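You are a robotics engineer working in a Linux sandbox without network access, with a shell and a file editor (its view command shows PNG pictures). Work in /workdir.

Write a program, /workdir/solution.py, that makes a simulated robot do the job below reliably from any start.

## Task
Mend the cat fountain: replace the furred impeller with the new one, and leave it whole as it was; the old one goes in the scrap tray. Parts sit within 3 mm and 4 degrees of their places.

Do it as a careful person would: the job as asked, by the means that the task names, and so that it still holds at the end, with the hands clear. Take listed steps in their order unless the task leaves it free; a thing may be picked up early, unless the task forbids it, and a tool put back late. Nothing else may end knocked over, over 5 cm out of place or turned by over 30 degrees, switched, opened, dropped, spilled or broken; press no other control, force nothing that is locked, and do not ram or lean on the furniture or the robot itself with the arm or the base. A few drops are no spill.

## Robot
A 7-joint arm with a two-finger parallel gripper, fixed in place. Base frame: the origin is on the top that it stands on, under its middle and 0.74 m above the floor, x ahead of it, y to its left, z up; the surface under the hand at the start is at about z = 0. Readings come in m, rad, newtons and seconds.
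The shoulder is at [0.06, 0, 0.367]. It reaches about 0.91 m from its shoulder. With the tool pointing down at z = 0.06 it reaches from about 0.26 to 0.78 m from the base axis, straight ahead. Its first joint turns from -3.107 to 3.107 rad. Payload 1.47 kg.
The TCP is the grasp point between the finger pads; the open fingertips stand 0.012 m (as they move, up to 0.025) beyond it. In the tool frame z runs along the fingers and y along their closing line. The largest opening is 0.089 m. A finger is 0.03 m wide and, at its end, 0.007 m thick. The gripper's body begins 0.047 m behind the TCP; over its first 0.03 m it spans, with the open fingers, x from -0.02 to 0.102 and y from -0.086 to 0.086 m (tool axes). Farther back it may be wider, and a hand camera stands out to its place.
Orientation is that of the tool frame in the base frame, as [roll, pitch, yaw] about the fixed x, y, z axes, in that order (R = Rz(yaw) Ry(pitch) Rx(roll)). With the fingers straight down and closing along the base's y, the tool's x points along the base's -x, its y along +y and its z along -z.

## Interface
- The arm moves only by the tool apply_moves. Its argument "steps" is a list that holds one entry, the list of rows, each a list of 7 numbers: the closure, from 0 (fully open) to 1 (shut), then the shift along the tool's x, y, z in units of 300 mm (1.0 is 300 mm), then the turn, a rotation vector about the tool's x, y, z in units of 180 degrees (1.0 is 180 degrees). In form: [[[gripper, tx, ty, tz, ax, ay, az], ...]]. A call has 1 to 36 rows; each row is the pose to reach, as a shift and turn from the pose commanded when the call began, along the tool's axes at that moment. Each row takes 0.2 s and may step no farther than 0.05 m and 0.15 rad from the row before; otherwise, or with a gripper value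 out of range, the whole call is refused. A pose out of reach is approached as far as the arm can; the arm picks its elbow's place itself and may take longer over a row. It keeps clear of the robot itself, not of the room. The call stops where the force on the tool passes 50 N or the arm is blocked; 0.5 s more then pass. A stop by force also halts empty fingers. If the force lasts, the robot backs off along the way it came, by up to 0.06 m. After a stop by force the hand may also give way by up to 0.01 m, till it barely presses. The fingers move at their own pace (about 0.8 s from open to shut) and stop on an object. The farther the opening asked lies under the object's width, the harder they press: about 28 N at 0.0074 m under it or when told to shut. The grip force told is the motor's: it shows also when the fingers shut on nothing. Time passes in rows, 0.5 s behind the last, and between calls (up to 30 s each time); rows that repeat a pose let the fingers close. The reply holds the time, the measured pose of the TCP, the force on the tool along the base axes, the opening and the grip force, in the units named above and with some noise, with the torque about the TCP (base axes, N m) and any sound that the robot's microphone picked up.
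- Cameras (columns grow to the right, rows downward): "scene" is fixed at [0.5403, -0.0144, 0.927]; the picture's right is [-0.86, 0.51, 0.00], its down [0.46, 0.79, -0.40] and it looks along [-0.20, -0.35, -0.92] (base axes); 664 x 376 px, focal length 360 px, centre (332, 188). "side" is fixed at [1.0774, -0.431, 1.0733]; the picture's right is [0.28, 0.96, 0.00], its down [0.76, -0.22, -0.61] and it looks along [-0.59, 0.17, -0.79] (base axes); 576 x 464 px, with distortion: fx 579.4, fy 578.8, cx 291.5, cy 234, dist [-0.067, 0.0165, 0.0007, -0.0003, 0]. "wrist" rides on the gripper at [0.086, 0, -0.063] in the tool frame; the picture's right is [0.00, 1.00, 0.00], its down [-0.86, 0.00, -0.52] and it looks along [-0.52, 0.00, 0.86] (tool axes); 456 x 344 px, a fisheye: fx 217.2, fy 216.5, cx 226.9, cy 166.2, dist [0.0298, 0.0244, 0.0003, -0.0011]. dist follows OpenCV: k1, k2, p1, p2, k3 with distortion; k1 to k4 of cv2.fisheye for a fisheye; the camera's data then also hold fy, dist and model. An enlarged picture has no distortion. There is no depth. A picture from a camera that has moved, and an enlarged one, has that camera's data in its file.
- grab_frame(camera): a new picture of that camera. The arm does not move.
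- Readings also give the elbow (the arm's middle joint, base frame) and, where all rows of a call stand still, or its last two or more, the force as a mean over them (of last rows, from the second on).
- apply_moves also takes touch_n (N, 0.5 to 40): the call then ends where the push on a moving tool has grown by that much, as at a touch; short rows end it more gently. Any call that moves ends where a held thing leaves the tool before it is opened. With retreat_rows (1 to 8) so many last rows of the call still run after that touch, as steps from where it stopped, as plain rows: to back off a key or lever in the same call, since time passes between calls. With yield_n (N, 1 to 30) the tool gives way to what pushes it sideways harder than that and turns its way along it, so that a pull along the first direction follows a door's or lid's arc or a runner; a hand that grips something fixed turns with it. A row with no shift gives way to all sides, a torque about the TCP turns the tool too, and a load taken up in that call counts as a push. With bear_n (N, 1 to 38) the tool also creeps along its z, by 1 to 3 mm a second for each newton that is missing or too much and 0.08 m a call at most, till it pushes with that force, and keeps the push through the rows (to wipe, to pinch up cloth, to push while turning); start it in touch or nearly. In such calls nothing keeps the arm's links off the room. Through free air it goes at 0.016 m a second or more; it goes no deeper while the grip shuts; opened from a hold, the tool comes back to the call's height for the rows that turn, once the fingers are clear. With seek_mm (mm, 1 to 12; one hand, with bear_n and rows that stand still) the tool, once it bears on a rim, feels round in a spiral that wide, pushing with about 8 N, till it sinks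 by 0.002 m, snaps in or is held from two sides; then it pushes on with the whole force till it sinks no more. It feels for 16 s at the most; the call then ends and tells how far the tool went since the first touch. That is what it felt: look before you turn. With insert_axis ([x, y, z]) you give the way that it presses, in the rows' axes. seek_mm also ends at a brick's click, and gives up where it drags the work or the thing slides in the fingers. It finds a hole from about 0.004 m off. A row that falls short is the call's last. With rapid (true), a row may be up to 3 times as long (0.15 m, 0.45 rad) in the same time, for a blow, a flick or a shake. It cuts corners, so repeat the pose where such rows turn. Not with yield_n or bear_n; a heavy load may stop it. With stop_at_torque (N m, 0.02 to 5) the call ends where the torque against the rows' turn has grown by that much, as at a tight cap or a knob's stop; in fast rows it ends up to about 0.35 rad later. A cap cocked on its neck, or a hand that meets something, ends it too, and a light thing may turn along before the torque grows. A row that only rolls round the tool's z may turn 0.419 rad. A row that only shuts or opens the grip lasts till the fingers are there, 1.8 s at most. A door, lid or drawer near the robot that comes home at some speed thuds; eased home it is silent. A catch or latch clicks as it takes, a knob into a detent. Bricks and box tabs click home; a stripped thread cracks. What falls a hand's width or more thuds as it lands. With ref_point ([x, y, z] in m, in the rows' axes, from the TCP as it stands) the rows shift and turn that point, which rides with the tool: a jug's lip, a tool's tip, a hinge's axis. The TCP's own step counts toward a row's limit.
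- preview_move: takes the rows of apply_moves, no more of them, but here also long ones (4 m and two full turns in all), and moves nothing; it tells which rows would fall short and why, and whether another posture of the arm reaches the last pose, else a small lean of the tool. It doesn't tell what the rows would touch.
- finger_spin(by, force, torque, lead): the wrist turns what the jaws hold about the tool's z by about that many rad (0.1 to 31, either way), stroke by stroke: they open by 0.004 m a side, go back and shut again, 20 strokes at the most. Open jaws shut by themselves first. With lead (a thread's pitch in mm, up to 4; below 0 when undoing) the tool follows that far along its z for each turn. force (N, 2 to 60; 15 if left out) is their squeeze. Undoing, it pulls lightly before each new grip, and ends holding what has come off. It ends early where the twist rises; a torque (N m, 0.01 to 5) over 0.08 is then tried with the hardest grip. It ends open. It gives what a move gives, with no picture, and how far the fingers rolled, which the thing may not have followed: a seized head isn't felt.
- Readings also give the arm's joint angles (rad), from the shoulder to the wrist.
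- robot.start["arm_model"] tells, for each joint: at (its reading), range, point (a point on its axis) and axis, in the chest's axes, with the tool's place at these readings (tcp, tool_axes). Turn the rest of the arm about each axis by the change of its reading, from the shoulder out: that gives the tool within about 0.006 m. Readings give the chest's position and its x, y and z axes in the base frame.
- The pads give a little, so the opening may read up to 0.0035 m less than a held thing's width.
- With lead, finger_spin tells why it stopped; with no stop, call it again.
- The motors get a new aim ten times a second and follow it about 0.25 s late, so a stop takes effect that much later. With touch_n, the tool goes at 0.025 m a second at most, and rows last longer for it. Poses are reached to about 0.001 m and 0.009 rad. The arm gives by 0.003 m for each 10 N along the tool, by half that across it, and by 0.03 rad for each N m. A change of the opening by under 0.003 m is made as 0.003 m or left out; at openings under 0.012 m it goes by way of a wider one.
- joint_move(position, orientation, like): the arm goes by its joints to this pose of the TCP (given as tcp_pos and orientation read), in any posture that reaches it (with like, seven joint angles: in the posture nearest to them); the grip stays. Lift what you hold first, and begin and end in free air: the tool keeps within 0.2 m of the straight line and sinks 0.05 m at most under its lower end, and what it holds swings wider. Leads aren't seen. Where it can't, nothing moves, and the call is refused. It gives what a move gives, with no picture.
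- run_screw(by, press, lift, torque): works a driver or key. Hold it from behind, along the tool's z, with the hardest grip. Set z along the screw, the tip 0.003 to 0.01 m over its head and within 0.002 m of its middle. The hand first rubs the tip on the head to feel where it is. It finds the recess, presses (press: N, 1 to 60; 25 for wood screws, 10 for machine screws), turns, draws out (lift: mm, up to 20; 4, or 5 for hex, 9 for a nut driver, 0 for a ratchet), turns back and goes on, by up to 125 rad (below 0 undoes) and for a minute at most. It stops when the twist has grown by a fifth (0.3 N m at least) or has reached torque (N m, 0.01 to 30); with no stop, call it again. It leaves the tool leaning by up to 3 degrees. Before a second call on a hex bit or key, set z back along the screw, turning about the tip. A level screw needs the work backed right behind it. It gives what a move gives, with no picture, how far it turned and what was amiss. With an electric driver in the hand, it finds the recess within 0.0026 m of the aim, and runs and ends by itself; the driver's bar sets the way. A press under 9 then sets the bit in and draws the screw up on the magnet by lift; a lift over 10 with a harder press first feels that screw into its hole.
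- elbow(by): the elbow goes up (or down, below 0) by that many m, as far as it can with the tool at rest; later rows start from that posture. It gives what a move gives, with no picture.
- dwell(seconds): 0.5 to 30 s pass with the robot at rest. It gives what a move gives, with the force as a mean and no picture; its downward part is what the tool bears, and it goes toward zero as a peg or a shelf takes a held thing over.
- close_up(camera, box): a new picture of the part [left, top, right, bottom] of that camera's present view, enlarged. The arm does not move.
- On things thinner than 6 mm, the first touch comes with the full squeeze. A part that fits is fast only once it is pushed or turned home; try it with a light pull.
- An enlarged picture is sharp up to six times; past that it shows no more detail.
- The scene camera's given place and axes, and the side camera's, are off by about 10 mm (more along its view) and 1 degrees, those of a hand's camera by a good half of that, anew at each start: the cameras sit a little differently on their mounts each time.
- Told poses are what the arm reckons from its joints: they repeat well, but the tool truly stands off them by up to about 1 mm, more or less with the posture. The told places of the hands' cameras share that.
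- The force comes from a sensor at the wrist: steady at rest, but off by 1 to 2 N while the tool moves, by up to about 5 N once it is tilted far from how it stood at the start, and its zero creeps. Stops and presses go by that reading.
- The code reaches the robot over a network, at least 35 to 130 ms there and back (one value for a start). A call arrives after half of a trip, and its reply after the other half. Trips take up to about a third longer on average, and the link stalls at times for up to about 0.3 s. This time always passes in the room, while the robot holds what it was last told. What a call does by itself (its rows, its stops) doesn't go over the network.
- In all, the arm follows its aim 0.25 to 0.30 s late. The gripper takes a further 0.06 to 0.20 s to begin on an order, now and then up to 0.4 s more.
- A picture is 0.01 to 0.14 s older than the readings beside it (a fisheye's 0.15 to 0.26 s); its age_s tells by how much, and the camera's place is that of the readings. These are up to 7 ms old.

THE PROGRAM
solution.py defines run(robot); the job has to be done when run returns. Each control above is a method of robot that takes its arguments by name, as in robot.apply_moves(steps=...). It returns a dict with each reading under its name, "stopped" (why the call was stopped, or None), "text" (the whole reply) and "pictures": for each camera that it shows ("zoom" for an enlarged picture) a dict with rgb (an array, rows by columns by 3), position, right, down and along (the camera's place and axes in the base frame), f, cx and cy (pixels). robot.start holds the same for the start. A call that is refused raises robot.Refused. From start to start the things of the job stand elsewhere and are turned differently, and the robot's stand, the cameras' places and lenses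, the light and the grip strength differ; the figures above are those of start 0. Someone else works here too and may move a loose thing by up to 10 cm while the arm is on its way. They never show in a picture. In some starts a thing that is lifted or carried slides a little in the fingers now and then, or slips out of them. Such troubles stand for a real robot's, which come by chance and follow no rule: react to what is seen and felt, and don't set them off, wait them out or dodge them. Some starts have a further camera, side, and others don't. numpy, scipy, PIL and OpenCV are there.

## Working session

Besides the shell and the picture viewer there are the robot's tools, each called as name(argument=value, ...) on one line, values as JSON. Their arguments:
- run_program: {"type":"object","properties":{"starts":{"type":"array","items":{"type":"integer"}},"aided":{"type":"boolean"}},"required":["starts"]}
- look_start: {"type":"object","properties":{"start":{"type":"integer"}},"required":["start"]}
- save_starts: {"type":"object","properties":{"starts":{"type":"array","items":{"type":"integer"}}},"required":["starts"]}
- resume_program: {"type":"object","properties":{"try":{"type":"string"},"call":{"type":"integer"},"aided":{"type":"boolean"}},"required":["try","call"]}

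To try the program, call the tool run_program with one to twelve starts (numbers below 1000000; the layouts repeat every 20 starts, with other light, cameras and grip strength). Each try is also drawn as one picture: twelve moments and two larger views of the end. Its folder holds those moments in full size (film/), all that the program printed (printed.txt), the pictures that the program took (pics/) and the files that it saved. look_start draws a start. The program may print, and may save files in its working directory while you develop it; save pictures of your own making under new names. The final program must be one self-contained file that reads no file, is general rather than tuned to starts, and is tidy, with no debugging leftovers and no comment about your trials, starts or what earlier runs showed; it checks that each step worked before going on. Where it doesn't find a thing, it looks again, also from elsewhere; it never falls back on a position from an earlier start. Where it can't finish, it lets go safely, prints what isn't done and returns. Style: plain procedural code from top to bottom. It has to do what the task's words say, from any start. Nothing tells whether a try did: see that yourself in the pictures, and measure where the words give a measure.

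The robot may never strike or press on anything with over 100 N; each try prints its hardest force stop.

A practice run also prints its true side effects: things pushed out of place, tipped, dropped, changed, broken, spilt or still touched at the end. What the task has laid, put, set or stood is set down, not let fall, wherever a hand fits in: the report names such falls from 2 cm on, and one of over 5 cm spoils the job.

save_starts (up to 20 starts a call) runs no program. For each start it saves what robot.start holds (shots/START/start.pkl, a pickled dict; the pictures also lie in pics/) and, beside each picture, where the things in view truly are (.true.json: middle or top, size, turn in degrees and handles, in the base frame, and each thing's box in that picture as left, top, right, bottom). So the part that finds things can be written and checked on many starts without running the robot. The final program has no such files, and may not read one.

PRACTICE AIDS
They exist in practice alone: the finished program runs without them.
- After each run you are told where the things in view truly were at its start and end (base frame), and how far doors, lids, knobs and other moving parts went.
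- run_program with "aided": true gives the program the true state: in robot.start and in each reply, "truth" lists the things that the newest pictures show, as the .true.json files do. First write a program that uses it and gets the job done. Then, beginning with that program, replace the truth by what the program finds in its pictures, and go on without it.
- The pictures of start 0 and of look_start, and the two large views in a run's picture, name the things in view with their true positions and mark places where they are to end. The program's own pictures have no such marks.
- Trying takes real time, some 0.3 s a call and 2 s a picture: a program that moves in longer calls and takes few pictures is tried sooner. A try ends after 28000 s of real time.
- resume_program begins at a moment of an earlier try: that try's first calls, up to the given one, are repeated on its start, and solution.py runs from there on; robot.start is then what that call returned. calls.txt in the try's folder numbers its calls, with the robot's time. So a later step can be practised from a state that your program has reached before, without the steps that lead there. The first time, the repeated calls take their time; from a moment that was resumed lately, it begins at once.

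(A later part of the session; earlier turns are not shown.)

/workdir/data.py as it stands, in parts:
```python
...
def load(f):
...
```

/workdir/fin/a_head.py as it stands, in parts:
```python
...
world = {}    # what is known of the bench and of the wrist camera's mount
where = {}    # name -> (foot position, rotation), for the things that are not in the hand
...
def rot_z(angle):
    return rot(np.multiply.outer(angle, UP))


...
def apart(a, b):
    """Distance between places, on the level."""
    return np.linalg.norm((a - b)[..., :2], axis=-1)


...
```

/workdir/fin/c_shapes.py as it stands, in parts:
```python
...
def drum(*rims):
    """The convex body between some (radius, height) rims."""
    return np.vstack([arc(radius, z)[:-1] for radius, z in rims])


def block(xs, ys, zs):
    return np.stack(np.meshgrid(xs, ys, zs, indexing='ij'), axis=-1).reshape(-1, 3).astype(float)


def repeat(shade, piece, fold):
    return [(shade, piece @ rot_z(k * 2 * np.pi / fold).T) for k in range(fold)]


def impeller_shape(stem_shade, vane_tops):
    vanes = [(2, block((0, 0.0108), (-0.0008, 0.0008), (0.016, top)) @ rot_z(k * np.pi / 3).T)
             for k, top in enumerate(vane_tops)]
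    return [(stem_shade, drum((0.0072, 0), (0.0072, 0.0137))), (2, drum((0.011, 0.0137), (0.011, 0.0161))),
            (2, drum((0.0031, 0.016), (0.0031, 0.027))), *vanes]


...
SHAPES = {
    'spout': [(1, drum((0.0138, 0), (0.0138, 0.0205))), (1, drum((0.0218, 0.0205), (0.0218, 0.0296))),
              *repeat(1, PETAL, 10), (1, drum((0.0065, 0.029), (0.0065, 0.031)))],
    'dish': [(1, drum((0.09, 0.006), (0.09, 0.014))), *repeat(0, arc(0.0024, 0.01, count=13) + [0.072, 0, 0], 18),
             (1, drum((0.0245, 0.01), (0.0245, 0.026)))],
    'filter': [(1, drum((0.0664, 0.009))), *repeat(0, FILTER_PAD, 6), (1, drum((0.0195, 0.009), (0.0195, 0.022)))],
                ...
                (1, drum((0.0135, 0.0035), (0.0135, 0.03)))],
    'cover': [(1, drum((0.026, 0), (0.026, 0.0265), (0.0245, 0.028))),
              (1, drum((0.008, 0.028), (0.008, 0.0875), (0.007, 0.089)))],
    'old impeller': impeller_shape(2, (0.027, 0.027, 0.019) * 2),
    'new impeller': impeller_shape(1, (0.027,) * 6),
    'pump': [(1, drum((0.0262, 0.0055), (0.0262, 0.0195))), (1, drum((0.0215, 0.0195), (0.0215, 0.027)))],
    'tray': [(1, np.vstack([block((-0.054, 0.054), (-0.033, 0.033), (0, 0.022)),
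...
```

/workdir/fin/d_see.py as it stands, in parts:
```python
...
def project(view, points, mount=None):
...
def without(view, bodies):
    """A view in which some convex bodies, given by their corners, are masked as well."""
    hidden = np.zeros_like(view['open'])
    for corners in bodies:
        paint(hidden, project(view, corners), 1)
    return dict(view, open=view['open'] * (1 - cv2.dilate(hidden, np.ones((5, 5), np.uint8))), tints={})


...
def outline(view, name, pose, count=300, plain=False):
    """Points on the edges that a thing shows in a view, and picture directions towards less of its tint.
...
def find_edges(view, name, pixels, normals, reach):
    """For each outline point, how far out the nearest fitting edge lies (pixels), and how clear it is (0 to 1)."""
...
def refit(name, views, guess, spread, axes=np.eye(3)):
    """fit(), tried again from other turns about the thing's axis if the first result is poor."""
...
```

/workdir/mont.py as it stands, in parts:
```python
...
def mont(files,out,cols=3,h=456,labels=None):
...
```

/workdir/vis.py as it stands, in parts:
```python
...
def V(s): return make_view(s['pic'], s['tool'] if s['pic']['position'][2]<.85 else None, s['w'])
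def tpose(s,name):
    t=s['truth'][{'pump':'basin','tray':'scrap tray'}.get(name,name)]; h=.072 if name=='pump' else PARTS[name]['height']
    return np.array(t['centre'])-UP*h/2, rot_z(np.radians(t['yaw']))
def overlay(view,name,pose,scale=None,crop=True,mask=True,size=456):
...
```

View /workdir/v2.png

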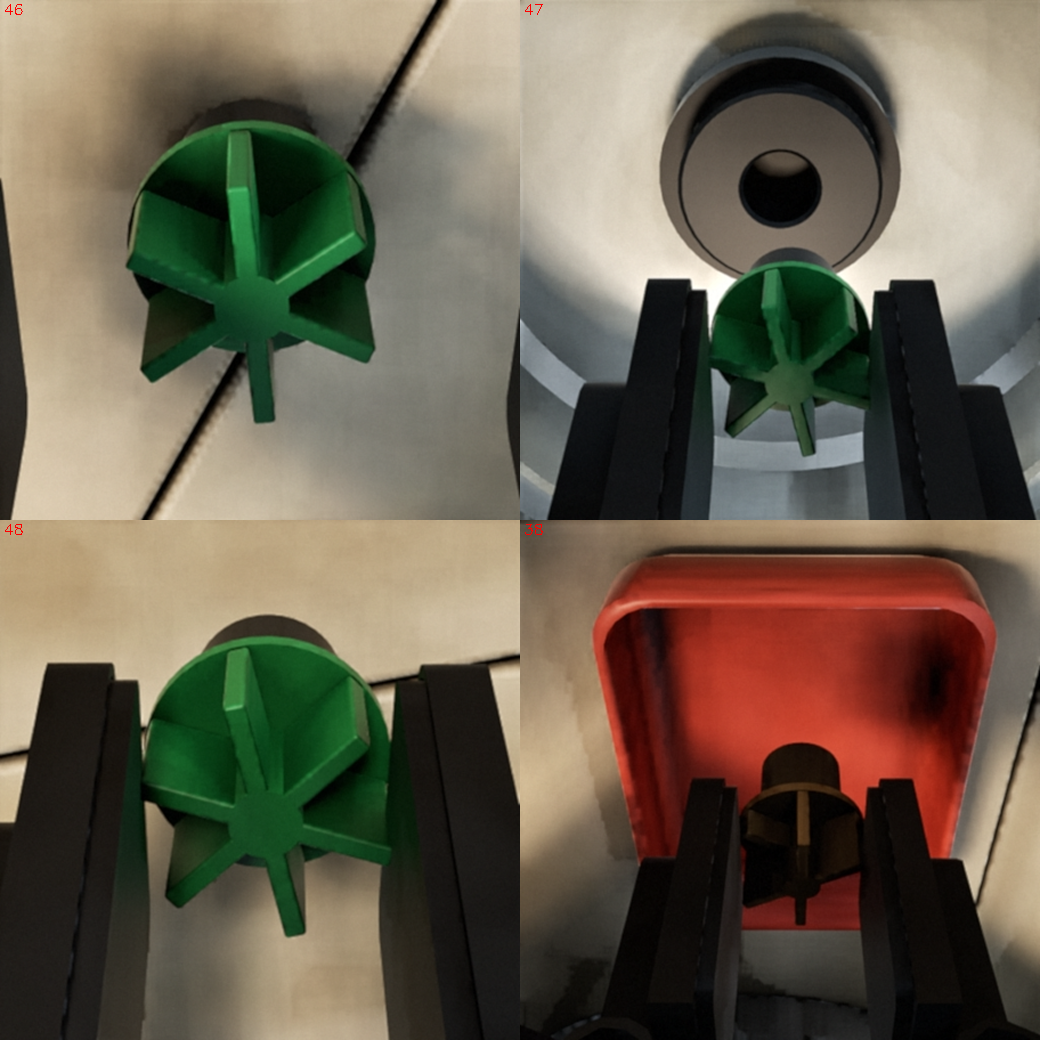

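```bash
cd /workdir && for d in runs/014* runs/015*; do echo $d; grep "in hand" $d/log.txt | sed 's/  */ /g' | cut -c1-150; done; cat data.py mont.py
```

```text
runs/014_start42
[91.8 #17] in hand spout sup 0.98 slid [-0.1 0.5 -0.2] [0.2 0. 0.1] ERR [-1.2 -0.5 0.3] yaw 0 tilt 0/0
[116.9 #21] in hand dish sup 0.96 slid [-0. 0.5 -0.4] [0.1 0.1 0.1] ERR [-0.7 -1.5 0.1] yaw 1 tilt 0/0
[143.4 #25] in hand filter sup 0.86 slid [-0.5 0.3 0.6] [0. 0.2 0. ] ERR [-0.9 -1.1 -0.2] yaw -0 tilt 0/0
[174.8 #29] in hand carrier sup 0.99 slid [ 0.4 0.2 -0. ] [ 0. -0. -0.] ERR [-0.1 -1.0 0.2] yaw -0 tilt 0/0
[204.1 #33] in hand cover sup 0.81 slid [ 0.2 0.4 -0.3] [-0.3 -1.3 0. ] ERR [-0.5 -0.8 -0.4] yaw 0 tilt 1/1
[229.5 #37] in hand old impeller sup 0.82 slid [-2.2 0.5 2.1] [-0.1 0.5 -0.4] ERR [-0.3 2.6 -1.7] yaw 1 tilt 0/0
runs/015_start21
[116.9 #25] in hand spout sup 0.91 slid [ 0.4 -0.8 -0.1] [-0.3 0.4 -0.1] ERR [0.6 1.3 0.6] yaw 0 tilt 0/0
[141.4 #29] in hand dish sup 0.98 slid [ 1.3 -0.9 0. ] [0.3 0.2 0.1] ERR [1.0 1.2 0.0] yaw -0 tilt 0/0
[167.3 #33] in hand filter sup 0.90 slid [-0.3 -0.5 0.5] [0.2 0.3 0.2] ERR [1.1 1.9 -0.4] yaw 1 tilt 1/1
[195.5 #37] in hand carrier sup 0.99 slid [ 0.2 -0.7 -0.2] [0. 0.1 0.2] ERR [1.1 1.6 0.5] yaw -0 tilt 0/0
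[227.0 #41] in hand cover sup 0.81 slid [ 0.1 -0.3 0.7] [ 0.8 -1.8 0. ] ERR [0.0 1.2 0.1] yaw 0 tilt 2/2
[257.7 #46] in hand old impeller sup 0.86 slid [-0.9 0.5 1.1] [ 0.1 -0.2 -0.3] ERR [3.2 2.7 -1.3] yaw 1 tilt 0/0
[293.4 #50] in hand new impeller sup 0.67 slid [-2.2 -0.9 3.4] [ 0.6 -4.3 -0.9] ERR [-2.4 1.4 -3.3] yaw -1 tilt 4/1
[301.6 #51] in hand new impeller sup 0.48 slid [-0.9 1.4 0.5] [ 0.8 3.3 -0.8] ERR [3.9 2.1 -3.7] yaw 0 tilt 4/3
[366.4 #62] in hand new impeller sup 0.83 slid [-0.6 -0.8 0.5] [ 0. -0.7 -0.7] ERR [-0.1 3.4 -1.3] yaw -0 tilt 1/0
[403.3 #66] in hand cover sup 0.72 slid [ 0.6 -0.5 0.7] [ 0.6 -1.1 0. ] ERR [-0.0 2.1 -1.0] yaw 0 tilt 1/1
[446.2 #70] in hand carrier sup 0.99 slid [-0. -0.8 0.1] [ 0. -0. 0.] ERR [0.3 2.0 -0.6] yaw 0 tilt 0/0
[479.2 #71] in hand carrier sup 0.99 slid [-0.8 -0.1 -5.7] [-0.3 -0.1 3.6] ERR [0.2 1.7 -0.9] yaw -0 tilt 0/0
[524.1 #75] in hand filter sup 0.90 slid [ 0.2 -0.9 0.3] [0.1 0.1 0.2] ERR [-0.1 2.1 -1.2] yaw 0 tilt 0/0
[557.3 #79] in hand dish sup 0.94 slid [-0.1 -0.4 -0. ] [ 0.2 -0.2 0.1] ERR [0.5 2.1 -0.6] yaw 1 tilt 1/0
[587.5 #83] in hand spout sup 0.89 slid [ 0.4 -1.2 -0.1] [-0.1 1. -0.3] ERR [0.3 1.7 0.1] yaw -0 tilt 1/1
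runs/015_start42
[97.7 #20] in hand spout sup 0.96 slid [-0.2 0.3 0.3] [0. 0.2 0.4] ERR [-0.8 -0.8 0.5] yaw -0 tilt 0/0
runs/015_start47
[83.0 #17] in hand spout sup 0.94 slid [0.8 1.1 0.6] [ 0.2 0.2 -3.2] ERR [0.9 -0.7 -0.0] yaw -0 tilt 0/0
[107.3 #21] in hand dish sup 0.95 slid [ 0.5 1. -0.2] [0. 0.1 0.2] ERR [0.9 0.1 -0.1] yaw 0 tilt 0/1
[133.1 #25] in hand filter sup 0.90 slid [-0.3 0.8 1. ] [-0.4 0.6 -0.2] ERR [0.8 -0.7 -0.8] yaw 0 tilt 1/0
[159.9 #29] in hand carrier sup 0.99 slid [-0.1 0.9 0.3] [-0. 0.1 0. ] ERR [1.0 -0.2 -0.9] yaw -0 tilt 0/0
[195.2 #33] in hand cover sup 0.86 slid [-0.9 0.5 0.1] [-0.4 -1.1 -0. ] ERR [0.2 -0.4 -0.3] yaw 0 tilt 1/1
[223.8 #38] in hand old impeller sup 0.95 slid [-2. 1. 1.5] [-0.3 0.2 -1. ] ERR [0.0 -2.0 -1.2] yaw 1 tilt 0/0
[273.4 #47] in hand new impeller sup 0.60 slid [-2.9 0.5 2.3] [ 0.7 -1.8 -6.8] ERR [-2.5 1.9 -2.3] yaw -2 tilt 2/2
[281.1 #48] in hand new impeller sup 0.56 slid [-0.5 1.3 -0.2] [0.8 4.2 0.1] ERR [2.8 -1.7 -2.1] yaw -2 tilt 4/2
[328.3 #57] in hand new impeller sup 0.88 slid [0.5 0.6 0.2] [ 0.1 -1. 0. ] ERR [-1.0 -1.4 -1.2] yaw -0 tilt 1/0
[358.3 #61] in hand cover sup 0.70 slid [-0.3 0.9 0.2] [-0.6 -0. 0. ] ERR [0.3 -0.4 -0.6] yaw 0 tilt 0/0
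[396.2 #65] in hand carrier sup 0.98 slid [ 0.4 0.9 -0.1] [-0.1 -0. -0. ] ERR [1.3 0.4 0.1] yaw -0 tilt 0/0
[423.2 #69] in hand filter sup 0.91 slid [-0.2 0.6 0.3] [ 0.2 -0.2 -0.1] ERR [0.5 -0.5 -1.0] yaw 0 tilt 0/0
[452.3 #73] in hand dish sup 0.96 slid [-0.6 1.1 0.3] [-0.4 0. 0. ] ERR [1.3 0.2 -0.7] yaw -0 tilt 1/1
[486.5 #74] in hand dish sup 0.95 slid [-0.8 0.1 -3.2] [ 0. -1.2 4.8] ERR [1.1 -0.6 0.1] yaw 0 tilt 1/0
[516.8 #78] in hand spout sup 0.72 slid [-1.9 0.9 1.2] [ 0.1 -1.1 -0. ] ERR [-0.5 -1.8 -1.1] yaw -0 tilt 1/0
runs/015_start54
[95.4 #18] in hand spout sup 0.93 slid [-0.1 -0.3 -0.4] [ 0.2 -0. 0. ] ERR [0.8 -1.5 0.1] yaw -0 tilt 0/0
[127.3 #22] in hand dish sup 0.94 slid [-0. 1. -0.1] [-0.2 0.4 -0.1] ERR [-0.3 -0.5 -0.5] yaw 0 tilt 0/0
[156.8 #26] in hand filter sup 0.94 slid [0.3 0.6 1.2] [ 0. 0.4 -0. ] ERR [-0.6 -0.5 -0.6] yaw -0 tilt 1/0
[188.0 #30] in hand carrier sup 0.98 slid [1.9 0.8 3.2] [ 0.5 -0. 4.1] ERR [-0.7 -0.6 0.4] yaw -0 tilt 0/0
[224.5 #34] in hand cover sup 0.92 slid [-0.4 0.5 2.3] [ 0.3 -1.1 0. ] ERR [-0.4 -2.0 0.5] yaw 0 tilt 1/2
[258.7 #39] in hand old impeller sup 0.91 slid [-0.4 -0.7 1.9] [-0. -0.7 -0.8] ERR [3.2 -0.7 -2.7] yaw 0 tilt 1/1
[292.5 #43] in hand new impeller sup 0.82 slid [-1.9 0.6 1.2] [ 0.6 -0.7 -0.6] ERR [-1.4 -2.7 -0.3] yaw 0 tilt 1/1
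[330.9 #47] in hand cover sup 0.60 slid [-0.2 0.6 0.5] [-0.7 -1. -0. ] ERR [-1.0 -1.4 0.2] yaw 0 tilt 1/1
[375.9 #51] in hand carrier sup 0.99 slid [-1.2 0.4 0.4] [ 0.1 -0. 0.1] ERR [-1.1 -1.1 0.6] yaw -1 tilt 0/0
[409.9 #55] in hand filter sup 0.93 slid [-1.2 0.6 0.2] [-0. 0. 0.1] ERR [-0.6 -1.1 -0.8] yaw -0 tilt 0/0
[438.3 #59] in hand dish sup 0.89 slid [-0.4 0.8 -0. ] [-0. -0.6 0.1] ERR [-1.3 -0.8 0.3] yaw -0 tilt 1/0
[471.6 #63] in hand spout sup 0.78 slid [0. 0.9 0.5] [0.3 1.3 0.2] ERR [-1.3 -1.9 -0.5] yaw -0 tilt 1/1
import pickle,cv2,numpy as np
def load(f):
    if not f.endswith('.pkl'): f=f'/workdir/runs/{f}/shots.pkl'
    out=[]
    with open(f,'rb') as h:
        while True:
            try: s=pickle.load(h)
            except EOFError: break
            if 'pic' in s: s['pic']['rgb']=cv2.imdecode(s['pic']['rgb'],1)
            out.append(s)
    return out
def bgr(s): return (s['pic'] if 'pic' in s else s)['rgb'][...,::-1].copy()
import sys,cv2,numpy as np
def mont(files,out,cols=3,h=456,labels=None):
    ims=[]
    for k,f in enumerate(files):
        a=cv2.imread(f) if isinstance(f,str) else f
        a=cv2.resize(a,(int(a.shape[1]*h/a.shape[0]),h),interpolation=cv2.INTER_CUBIC if h>a.shape[0] else cv2.INTER_AREA)
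        lab=labels[k] if labels else (f.split('/')[-1][:-4] if isinstance(f,str) else str(k))
        cv2.putText(a,lab,(3,14),0,.5,(0,0,255),1); ims.append(a)
    rows=[np.hstack(ims[k:k+cols]) for k in range(0,len(ims),cols)]
    W=max(r.shape[1] for r in rows)
    cv2.imwrite(out,np.vstack([np.pad(r,((0,0),(0,W-r.shape[1]),(0,0))) for r in rows]))
if __name__=='__main__':
    mont(sys.argv[4:],sys.argv[1],int(sys.argv[2]),int(sys.argv[3]))
```

```bash
cd /workdir && cat > t1.py <<'E'
import glob
from vis import *
S=load('runs/015_start47/shots.pkl'); ims=[]
for k in (46,47):
    s=S[k]; world['mount']=s['mount']; where.clear(); where.update(s['where'])
    ims.append(overlay(V(s),'new impeller',tpose(s,'new impeller'),size=520))
s=S[47]; ims.append(overlay(V(s),'pump',tpose(s,'pump'),size=520))
S=load('runs/015_start21/shots.pkl');s=S[50]; world['mount']=s['mount']; where.clear(); where.update(s['where']);ims.append(overlay(V(s),'pump',s['where']['pump'],size=520))
mont(ims,'v1.png',2,520,['a','b','c','d'])
E
python t1.py
```

```text
(no output)
```

View /workdir/v1.png

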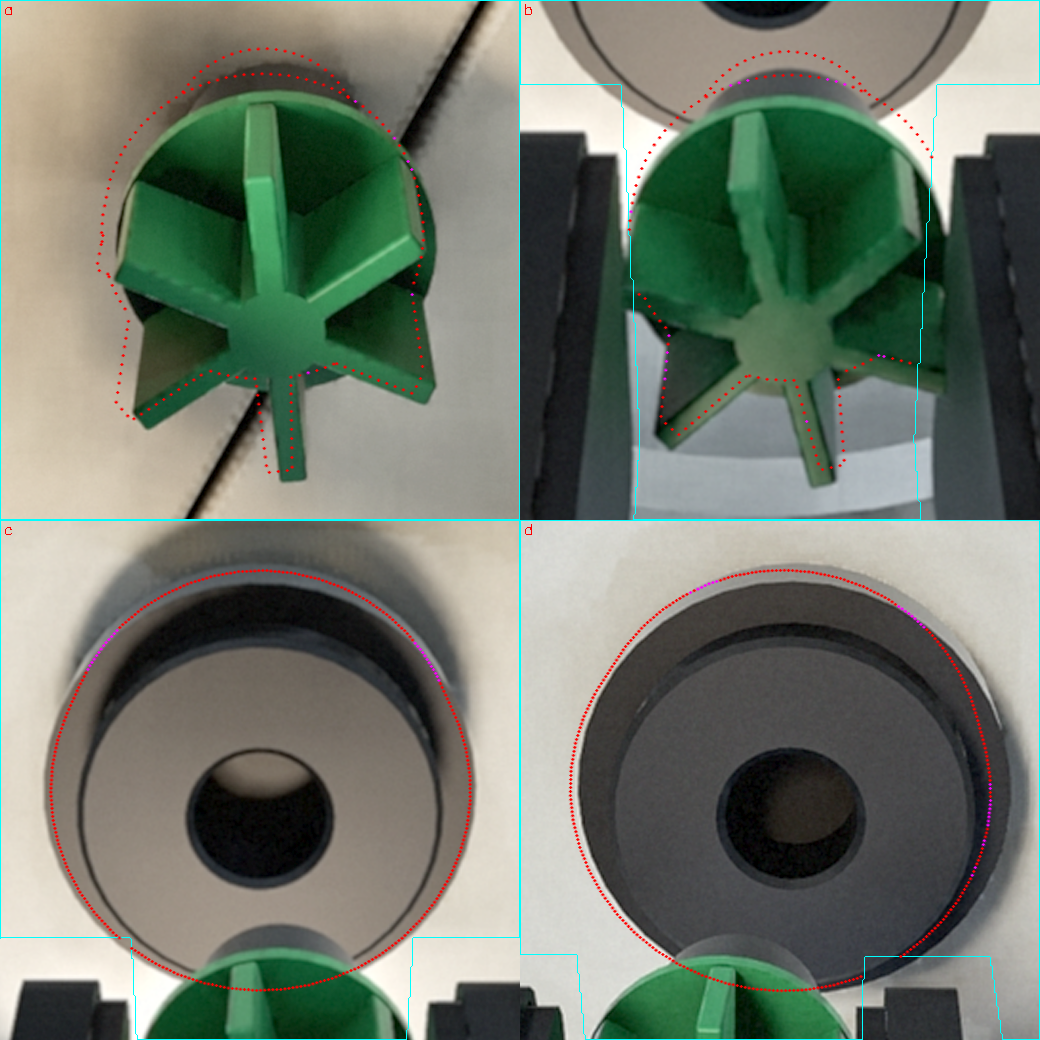

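```bash
cd /workdir && grep -B3 -A5 "SEEK" runs/015_start21/log.txt | sed 's/  */ /g; s/q \[[^]]*\]//' | cut -c1-330; echo; grep -B1 -A2 "SEEK" runs/015_start47/log.txt runs/015_start54/log.txt -h | sed 's/  */ /g; s/q \[[^]]*\]//' | cut -c1-330
```

```text
 . 367.7 [0.4654, -0.3542, 0.1269] F [-0.43, -0.16, 0.09] w 0.0216 28.0  
 . 368.9 [0.4648, -0.3538, 0.1266] F [-0.33, 0.0, 0.06] w 0.0216 27.3  
 . 372.9 [0.4648, -0.3533, 0.0687] F [-0.8, 0.2, 0.5] w 0.0216 27.7  stopped in row 17: the force on the tool changed by as much 
[372.9 #62] SEEK from 0.0114
 . 376.3 [0.4633, -0.3526, 0.0554] F [-1.85, 1.38, 5.43] w 0.0216 27.7  stopped in row 5: it sank and bears again, or is held from t the tool went since the first touch: [-0.0013, 0.0006, -0.0134]
 . 377.4 [0.4635, -0.3526, 0.0572] F [-0.53, -0.18, 0.19] w 0.0216 28.0  
[377.4 #62] SET new impeller seat -0.0001
 . 378.6 [0.4635, -0.3526, 0.0571] F [-0.5, -0.21, 0.16] w 0.0384 0.0  
 . 379.6 [0.4646, -0.3549, 0.0864] F [-0.4, -0.2, 0.0] w 0.0384 0.0  
--
[446.2 #70] in hand carrier sup 0.99 slid [-0. -0.8 0.1] [ 0. -0. 0.] ERR [0.3 2.0 -0.6] yaw 0 tilt 0/0
 . 447.5 [0.4634, -0.3516, 0.1557] F [-0.48, -0.03, -0.77] w 0.0275 27.8  
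 . 449.2 [0.4631, -0.3515, 0.14] F [-0.6, 0.0, -0.6] w 0.0275 28.3  stopped in row 6: the force on the tool changed by as much a
[449.2 #70] SEEK from 0.0542
 . 469.6 [0.4594, -0.3552, 0.0792] F [-0.76, 0.75, 5.62] w 0.0273 27.6  the tool went since the first touch: [-0.0038, -0.0037, -0.0053]
 . 470.8 [0.4577, -0.3548, 0.0793] F [4.67, -0.75, 2.7] w 0.0273 28.0  
 . 471.9 [0.4577, -0.3548, 0.0793] F [3.1, -0.51, 1.78] w 0.0273 28.0  
 . 473.1 [0.4577, -0.3548, 0.0793] F [3.01, -0.47, 1.79] w 0.0273 28.2  
 . 474.3 [0.4575, -0.3548, 0.0794] F [3.47, -0.82, 0.06] w 0.0273 27.8  
--
 . 481.6 [0.4632, -0.3528, 0.1491] F [-0.63, -0.2, -0.79] w 0.0273 28.1  
 . 482.8 [0.463, -0.3526, 0.1499] F [-0.55, -0.27, -0.91] w 0.0273 27.3  
 . 484.4 [0.4635, -0.3523, 0.1374] F [0.0, -0.4, 0.3] w 0.0273 27.9  stopped in row 5: the force on the tool changed by as much a
[484.4 #71] SEEK from 0.0573
 . 498.0 [0.4574, -0.3545, 0.0795] F [-0.73, -0.27, 4.95] w 0.0273 27.9  stopped in row 5: it sank and bears again, or is held from t the tool went since the first touch: [-0.0066, -0.0021, -0.0582]
 . 499.2 [0.457, -0.3543, 0.0805] F [-0.45, -0.07, -0.92] w 0.0273 28.1  
[499.2 #71] SET carrier seat 0.0004
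 . 500.4 [0.457, -0.3543, 0.0804] F [-0.47, -0.08, -0.3] w 0.0437 0.1  
 . 501.3 [0.4573, -0.3552, 0.111] F [-0.6, -0.3, -0.4] w 0.0437 0.0  

 . 334.7 [0.3643, 0.3797, 0.067] F [-0.3, -0.1, 0.4] w 0.0221 27.9  stopped in row 16: the force on the tool changed by as much 
[334.7 #57] SEEK from 0.0106
 . 337.9 [0.3633, 0.3794, 0.0537] F [-1.55, -1.15, 4.94] w 0.0221 27.9  stopped in row 5: it sank and bears again, or is held from t the tool went since the first touch: [-0.0013, -0.0006, -0.0132]
 . 339.1 [0.3634, 0.3793, 0.0546] F [0.11, -0.08, -0.37] w 0.0221 27.7  
--
 . 456.6 [0.3657, 0.3818, 0.1183] F [-0.2, -0.1, -1.3] w 0.0491 27.6  stopped in row 12: the force on the tool changed by as much 
[456.6 #73] SEEK from 0.0146
 . 474.6 [0.3657, 0.3815, 0.099] F [-0.63, -0.64, 6.25] w 0.0483 27.8  the tool went since the first touch: [-0.0003, -0.0003, -0.0029]
 . 475.8 [0.3649, 0.3817, 0.0991] F [4.68, -1.25, 5.12] w 0.0483 28.0  
--
 . 493.2 [0.3656, 0.382, 0.1164] F [-0.1, 0.0, -1.4] w 0.0483 28.2  stopped in row 12: the force on the tool changed by as much 
[493.2 #74] SEEK from 0.0158
 . 496.1 [0.3649, 0.3816, 0.0992] F [-1.52, -1.31, 2.48] w 0.0483 28.1  stopped in row 5: it sank and bears again, or is held from t the tool went since the first touch: [0.0, -0.0001, -0.0162]
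 . 497.3 [0.3648, 0.3819, 0.0995] F [-0.17, -0.14, -1.18] w 0.0483 28.3  
--
 . 520.0 [0.3668, 0.3826, 0.1425] F [-0.3, -0.2, -0.2] w 0.0464 28.2  stopped in row 6: the force on the tool changed by as much a
[520.0 #78] SEEK from 0.0139
 . 526.9 [0.3623, 0.3807, 0.1262] F [-0.28, -0.55, 6.08] w 0.0464 27.7  stopped in row 5: it sank and bears again, or is held from t the tool went since the first touch: [-0.0053, -0.0029, -0.0163]
 . 528.1 [0.3624, 0.3807, 0.128] F [-0.39, -0.02, -0.5] w 0.0464 28.0  
--
 . 300.3 [0.3435, 0.3501, 0.0685] F [-0.4, 0.1, 0.7] w 0.022 28.0  stopped in row 17: the force on the tool changed by as much 
[300.3 #43] SEEK from 0.0121
 . 303.3 [0.3421, 0.3495, 0.0557] F [-1.3, -0.91, 5.39] w 0.022 28.1  stopped in row 5: it sank and bears again, or is held from t the tool went since the first touch: [-0.0013, -0.0006, -0.0125]
 . 304.5 [0.3419, 0.3497, 0.0575] F [0.11, 0.3, 0.09] w 0.022 26.9  
--
 . 474.7 [0.3447, 0.3514, 0.14] F [-0.3, -0.3, 0.4] w 0.0469 28.1  stopped in row 6: the force on the tool changed by as much a
[474.7 #63] SEEK from 0.0140
 . 493.1 [0.3393, 0.3476, 0.1248] F [0.19, -1.24, 7.63] w 0.0469 27.9  the tool went since the first touch: [-0.0043, -0.0036, -0.0003]
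 . 494.4 [0.3392, 0.3477, 0.1248] F [0.51, -2.28, 1.56] w 0.0469 28.1  
```

```bash
cd /workdir && nproc && cat > t_mod.py <<'E'
import glob,sys
from vis import *
from multiprocessing import Pool
name=sys.argv[1]
def imp(q,tops=None):
    rs,z0,z1,rd,rv,zt,th,rh=q
    vanes=[(2,block((0,rv),(-th,th),(z1,zt if (tops is None or k%3<2) else .019))@rot_z(k*np.pi/3).T) for k in range(6)]
    return [(1 if tops is None else 2,drum((rs,0),(rs,z0))),(2,drum((rd,z0),(rd,z1))),(2,drum((rh,z1),(rh,zt))),*vanes]
def pump(q):
    r0,z0,z1,r1,z2,rw=q
    return [(1,drum((r0,z0),(r0,z1))),(1,drum((r1,z1),(r1,z2))),(2,drum((rw,z2)))]
def cover(q):
    r0,z0,r1,z1,rr,z2=q
    return [(1,drum((r0,0),(r0,z0),(r1,z1))),(1,drum((rr,z1),(rr,z2-.0015),(rr-.001,z2)))]
def spout(q):
    rs,z0,rd,z1,rp,wp,rt=q
    P=np.vstack([block([rp],(-wp,wp),(z0,z1)),block([rt],[0],(z0,z1))])
    return [(1,drum((rs,0),(rs,z0))),(1,drum((rd,z0),(rd,z1))),*repeat(1,P,10),(1,drum((.0065,.029),(.0065,.031)))]
M={'new impeller':(imp,[.0072,.0137,.0161,.011,.0108,.027,.0008,.0031]),'pump':(pump,[.0262,.0055,.0195,.0215,.027,.0083]),
   'cover':(cover,[.026,.0265,.0245,.028,.008,.089]),'spout':(spout,[.0138,.0205,.0218,.0296,.0211,.0053,.024])}
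mk,q=M[name]; q=np.array(q); SHAPES[name]=mk(q)
items=[]
for d in sorted(glob.glob('runs/01[45]_*')):
    S=load(d+'/shots.pkl')
    for k,s in enumerate(S):
        key={'pump':'basin'}.get(name,name)
        if key not in s['seen'] or s['tag']!='zoom': continue
        if name=='pump' and not(s['held'] in('new impeller','cover') and apart(s['tool'][0],tpose(s,name)[0])<.03): continue
        tp=tpose(s,name)
        if np.linalg.norm(tp[0]-s['tool'][0])>.16 or (s['truth'][key].get('tilt') or 0)>2: continue
        if name=='spout': tp=(tp[0],tp[1]@rot_z(np.radians(18)))
        world['mount']=s['mount']; where.clear(); where.update(s['where'])
        v=V(s)
        if name=='pump':
            t=tpose(s,s['held']); v=without(v,[t[0]+c@t[1].T for _,c in SHAPES[s['held']]])
        items.append([d[-2:]+'#%d'%k,s,v,tp])
def setup(s): world['mount']=s['mount']; where.clear(); where.update({k:w for k,w in s['where'].items() if name!='pump' or k!='pump'})
for it in range(4):
    A=np.diag(np.full(len(q),1/.001**2)); b=np.zeros(len(q)); sups=[]
    for tag,s,v,tp in items:
        setup(s); SHAPES[name]=mk(q)
        pose,sup=refit(name,[v],tp,[.004,.004,.0001,.005,.005,.2]); sups.append(sup)
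        if sup<.45: continue
        X,N,_=outline(v,name,pose); px=project(v,pose[0]+X@pose[1].T); off,cl=find_edges(v,name,px,N,3.0)
        # each outline point as a mix of model corners: move it with its nearest corner
        C=np.vstack([c for _,c in mk(q)]); near=np.argsort(np.linalg.norm(X[:,None]-C,axis=2),axis=1)[:,0]
        J=[]
        for j in range(len(q)):
            dq=q.copy(); dq[j]+=1e-5; D=np.vstack([c for _,c in mk(dq)])-C
            J.append(((project(v,pose[0]+(X+D[near])@pose[1].T)-px)*N).sum(1)/1e-5)
        K=[((project(v,pose[0]+1e-5*e+X@pose[1].T)-px)*N).sum(1)/1e-5 for e in np.eye(3)]+[((project(v,pose[0]+X@(pose[1]@rot_z(1e-5)).T)-px)*N).sum(1)/1e-5,np.ones(len(X))]
        J=np.array(J).T;K=np.array(K).T; w=cl/(1+(off/1.5)**2)*20/len(X)
        H=K.T@(K*w[:,None])+np.diag([1,1,1/.0005**2,1,1/.5**2]); G=J.T@(K*w[:,None])
        A+=J.T@(J*w[:,None])-G@np.linalg.solve(H,G.T); b+=J.T@(w*off)-G@np.linalg.solve(H,K.T@(w*off))
    print(name,len(items),(q*1000).round(2),'sup %.3f min %.2f'%(np.mean(sups),min(sups))); q=q+np.linalg.solve(A,b)
print((np.sqrt(np.diag(np.linalg.inv(A)))*1000).round(2))
E
for n in "new impeller" pump cover spout; do OMP_NUM_THREADS=1 python t_mod.py "$n" > "o_${n// /}.txt" 2>&1 & done; wait; cat o_*.txt
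```

```text
2
cover 60 [26.  26.5 24.5 28.   8.  89. ] sup 0.482 min 0.00
cover 60 [25.85 26.77 24.61 28.13  7.85 89.14] sup 0.490 min 0.00
cover 60 [25.79 26.95 24.74 28.26  7.82 89.23] sup 0.491 min 0.00
cover 60 [25.76 27.04 24.74 28.36  7.82 89.28] sup 0.492 min 0.00
[0.05 0.19 0.65 0.71 0.03 0.09]
new impeller 57 [ 7.2 13.7 16.1 11.  10.8 27.   0.8  3.1] sup 0.453 min 0.00
new impeller 57 [ 7.22 13.58 15.82 10.94 10.71 26.67  0.79  3.11] sup 0.466 min 0.00
new impeller 57 [ 7.23 13.53 15.73 10.91 10.7  26.56  0.79  3.12] sup 0.467 min 0.00
new impeller 57 [ 7.23 13.54 15.69 10.89 10.69 26.52  0.78  3.12] sup 0.466 min 0.00
[0.06 0.11 0.14 0.03 0.02 0.09 0.02 0.08]
pump 8 [26.2  5.5 19.5 21.5 27.   8.3] sup 0.704 min 0.60
pump 8 [26.44  5.1  20.27 22.13 26.85  8.3 ] sup 0.702 min 0.44
pump 8 [26.61  5.24 20.11 22.19 26.86  8.22] sup 0.716 min 0.34
pump 8 [26.67  5.36 19.96 22.17 26.87  8.18] sup 0.718 min 0.34
[0.14 0.69 0.62 0.23 0.57 0.1 ]
spout 59 [13.8 20.5 21.8 29.6 21.1  5.3 24. ] sup 0.542 min 0.00
spout 59 [13.81 20.34 21.75 29.49 21.07  5.32 23.95] sup 0.548 min 0.00
spout 59 [13.78 20.33 21.71 29.48 21.1   5.27 23.94] sup 0.549 min 0.00
spout 59 [13.79 20.31 21.69 29.47 21.14  5.21 23.94] sup 0.547 min 0.00
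[0.08 0.11 0.04 0.1  0.06 0.12 0.04]
```

```bash
cd /workdir && python - <<'E'
import re
s=open('fin/c_shapes.py').read()
s=s.replace("block((0, 0.0108), (-0.0008, 0.0008), (0.016, top))","block((0, 0.0107), (-0.0008, 0.0008), (0.0157, top))")
s=s.replace("drum((0.0072, 0), (0.0072, 0.0137))), (2, drum((0.011, 0.0137), (0.011, 0.0161))),","drum((0.0072, 0), (0.0072, 0.0135))), (2, drum((0.0109, 0.0135), (0.0109, 0.0157))),")
s=s.replace("drum((0.0031, 0.016), (0.0031, 0.027))","drum((0.0031, 0.0157), (0.0031, 0.0265))")
s=s.replace("(0.027, 0.027, 0.019) * 2","(0.0265, 0.0265, 0.019) * 2").replace("(0.027,) * 6","(0.0265,) * 6")
s=s.replace("drum((0.026, 0), (0.026, 0.0265), (0.0245, 0.028))","drum((0.0258, 0), (0.0258, 0.027), (0.0247, 0.0283))")
s=s.replace("drum((0.008, 0.028), (0.008, 0.0875), (0.007, 0.089))","drum((0.0078, 0.028), (0.0078, 0.0878), (0.0068, 0.0893))")
s=s.replace("[(1, drum((0.0262, 0.0055), (0.0262, 0.0195))), (1, drum((0.0215, 0.0195), (0.0215, 0.027)))]","[(1, drum((0.0266, 0.0054), (0.0266, 0.02))), (1, drum((0.0222, 0.02), (0.0222, 0.027))),\n             (2, drum((0.0082, 0.027)))]")
open('fin/c_shapes.py','w').write(s)
E
cat > t1.py <<'E'
import glob
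from vis import *
ims=[];lab=[]
for d in sorted(glob.glob('runs/015_*')):
    S=load(d+'/shots.pkl')
    for k,s in enumerate(S):
        if s['tag']!='zoom' or not(s['held'] in('new impeller','cover') and apart(s['tool'][0],tpose(s,'pump')[0])<.03): continue
        world['mount']=s['mount']; where.clear(); where.update(s['where']); v=V(s)
        t=tpose(s,s['held']); v=without(v,[t[0]+c@t[1].T for _,c in SHAPES[s['held']]]+[where[o][0]+c@where[o][1].T for o in where if o=='new impeller' for _,c in SHAPES[o]])
        pose,sup=refit('pump',[v],where['pump'],[.008,.008,.0004,.01,.01,.3])
        ims.append(overlay(v,'pump',pose,size=340)); lab.append('%s#%d %.2f'%(d[-2:],k,sup))
mont(ims,'v1.png',4,340,lab)
E
python t1.py
```

```text
(no output)
```

View /workdir/v1.png

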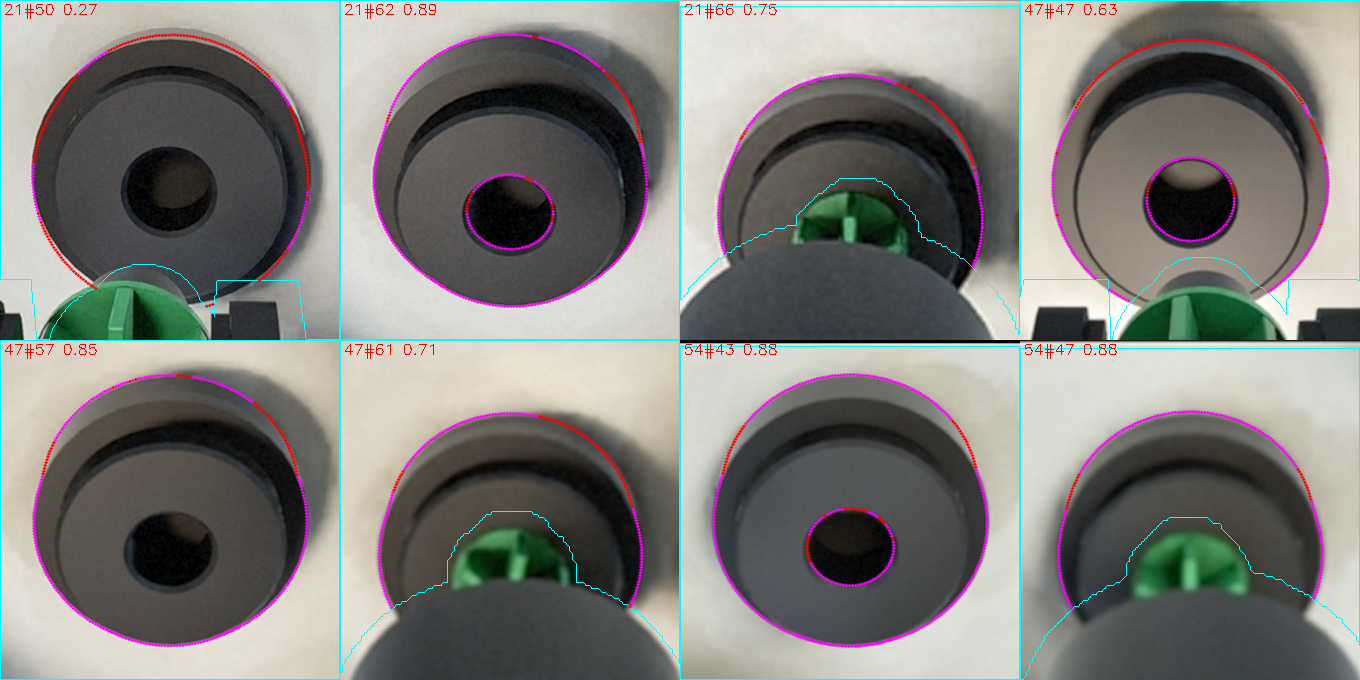

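```bash
cd /workdir && cat sv.py t_map.py t_plan.py
```

```text
from vis import *
import glob
RUNS=sorted([d.split('/')[-1] for d in glob.glob('/workdir/runs/01[123]_*') if int(d.split('start')[1]) not in (42,47,54)],key=lambda r:int(r.split('start')[1]))
M2=pickle.load(open('/workdir/mounts2.pkl','rb'))
def survey(r):
    S=load(r); world['mount']=np.array(M2[r] if r in M2 else M2[int(r.split('start')[1])])
    return S,[V(s) for s in S[-6:]]
def frames(s):
    T=s['truth']; t=T.get('scrap tray inside') or T['scrap tray']; tc=np.array(t.get('top',t.get('centre')))*[1,1,0]; Rt=rot_z(np.radians(t['yaw']))
    b=np.array(T['dish']['centre'])*[1,1,0]
    if abs((b-tc)@Rt[:,0])<abs((b-tc)@Rt[:,1]): Rt=Rt@rot_z(np.pi/2)
    if (b-tc)@Rt[:,0]<0: Rt=Rt@rot_z(np.pi)
    t=T['cat fountain leaflet']; Rl=rot_z(np.radians(t['yaw'])); c=np.array(t['centre'])*[1,1,0]
    if Rl[:,1]@Rt[:,1]<0: Rl=Rl@rot_z(np.pi)
    return b,tc,Rt,c,Rl
def setup(s):
    b,tc,Rt,c,Rl=frames(s); where.clear(); Rb=rot_z(np.radians(s['truth']['dish']['yaw']))
    seated[:]=['pump','old impeller',*STACK]
    for n in seated: where[n]=b+UP*PARTS[n]['seat'],Rb
    where['tray']=tc,Rt; where['new impeller']=tpose(s,'new impeller')
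def true_occ(s):
    b,tc,Rt,c,Rl=frames(s)
    G=world['corner']+CELL*np.moveaxis(np.indices(GRID),0,-1); L=(G-tc)@Rt
    occ=(np.hypot(L[...,0]-.08,L[...,1]-.18)<.065)&(L[...,2]<.19)&((L[...,2]>.08)|(np.hypot(L[...,0]-.08,L[...,1]-.18)<.035))
    occ|=(np.hypot(L[...,0]+.04,L[...,1]+.2)<.02)&(L[...,2]<.015)
    table=((abs(L[...,1]+.05)<.36)&(L[...,0]>-.38)&(L[...,0]<.9))[...,0]
    L=(G-c)@Rl
    occ|=(abs(L[...,0])<.21)&(abs(.097-L[...,2]/1.96-L[...,1])<.006)&(L[...,2]<.265)
    return occ,table
def map_pic(s,k=3):
    occ,table=true_occ(s); B=world['clutter']<0
    h=(B*np.arange(1,31)).max(2)
    im=cv2.applyColorMap((h*8).astype(np.uint8),cv2.COLORMAP_TURBO); im[h==0]=(60,60,60); im[(h==0)&(world['inland']>0)]=(200,200,200)
    miss=(occ&(world['clutter']>.012)).any(2); im[miss]=(255,0,255)
    im=cv2.resize(im,None,fx=k,fy=k,interpolation=0)
    for m in (table,occ.any(2)):
        cv2.drawContours(im,cv2.findContours(cv2.resize(m.astype(np.uint8),None,fx=k,fy=k,interpolation=0),cv2.RETR_LIST,cv2.CHAIN_APPROX_NONE)[0],-1,(0,0,0),1)
    for n,(f,_) in where.items():
        q=((f-world['corner'])/CELL+.5)*k; cv2.circle(im,(int(q[1]),int(q[0])),int(PARTS[n]['radius']/CELL*k),(0,120,0),1)
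    return im
def true_gap(s):
    b,tc,Rt,c,Rl=frames(s)
    def gap(X):
        P=tc+Rt@[.08,.18,0]
        g=np.minimum(cylinder_gap(X,(P+.08*UP,np.eye(3)),.075,.11),cylinder_gap(X,(P,np.eye(3)),.04,.1))
        L=(X-c)@Rl
        return np.minimum(g,joint_gap(abs(L[...,0])-.21,(L[...,1]-.097+L[...,2]*.55)*.876,L[...,2]-.265,-.1-L[...,1]))
    return gap
import os,time; os.environ['VIS']='a_head c_shapes d_see f_bench'
from sv import *
ims=[]; maps={}
for k,r in enumerate(RUNS):
    S,W=survey(r); setup(S[-1]); t=time.time(); map_bench(W); ims.append(map_pic(S[-1],2)); maps[r]=dict(world)
    b,tc,Rt,c,Rl=frames(S[-1]); n,o,e=world['face']; al=np.cross(n,UP)/np.linalg.norm(n[:2])
    print(r[-2:],'yaw %.3f lean %.2f foot %.3f'%(np.arcsin(n@Rl[:,0]/np.linalg.norm(n[:2])),np.arcsin(n[2]),(o-n@c)/(n@Rl[:,1])),(e-c@al).round(2),end='\n' if k%2 else ' | ')
pickle.dump(maps,open('maps.pkl','wb'))
print(time.time()-t)
mont(ims,'v1.png',6,220,[r[-2:] for r in RUNS])
import os,time; os.environ['VIS']='a_head c_shapes d_see f_bench g_plan'
from sv import *
import vis
vis.note=lambda *a:None
maps=pickle.load(open('maps.pkl','rb')); arm['held']=None
for r in RUNS:
    s=load(r)[-1]; setup(s); world.update(maps[r]); gap=true_gap(s); t=time.time()
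    world['yaw']={n:heading(where['dish'][1]) for n in PARTS}; world['kept']=[]
    for n in ('dish','filter','carrier'):
        f,c=bench_spots(n,world['kept'])
        if len(c) and c[0]<1.6: world['kept'].append((f[0],PARTS[n]['radius']))
    out=[]
    for n,g in [*((n,'bench') for n in STACK[::-1]),('old impeller','tray'),*((n,'seat') for n in ('new impeller',*STACK))]:
        pl=plan(n,g); world['kept']=[]
        if pl is None: out.append(n+':NONE'); break
        gr,end=pl; H=hand_points(PARTS[n]['width']+.02)
        tg=[gap(p+H@R.T).min() for p,R in (tool_for(where[n],gr),tool_for(end,gr))]+[gap(end[0]+part_points(n)@end[1].T).min()]
        lean=tilt(-gr[1]); txt=''
        if min(tg)<.015: txt+=' gap%s'%np.round(np.array(tg)*1000).astype(int)
        if lean>.05: txt+=' L%.1f'%lean
        if g=='bench' and end[0][2]>.01: txt+=' pile'
        if g=='bench' and apart(end[0],where['pump'][0])>.3: txt+=' far%.2f'%apart(end[0],where['pump'][0])
        if txt: out.append(n[:6]+'>'+g[0]+txt)
        where[n]=end
        if n in seated: seated.remove(n)
        if g=='seat': seated.append(n)
    print(r[-2:],'%.0fs'%(time.time()-t),' | '.join(out))
```

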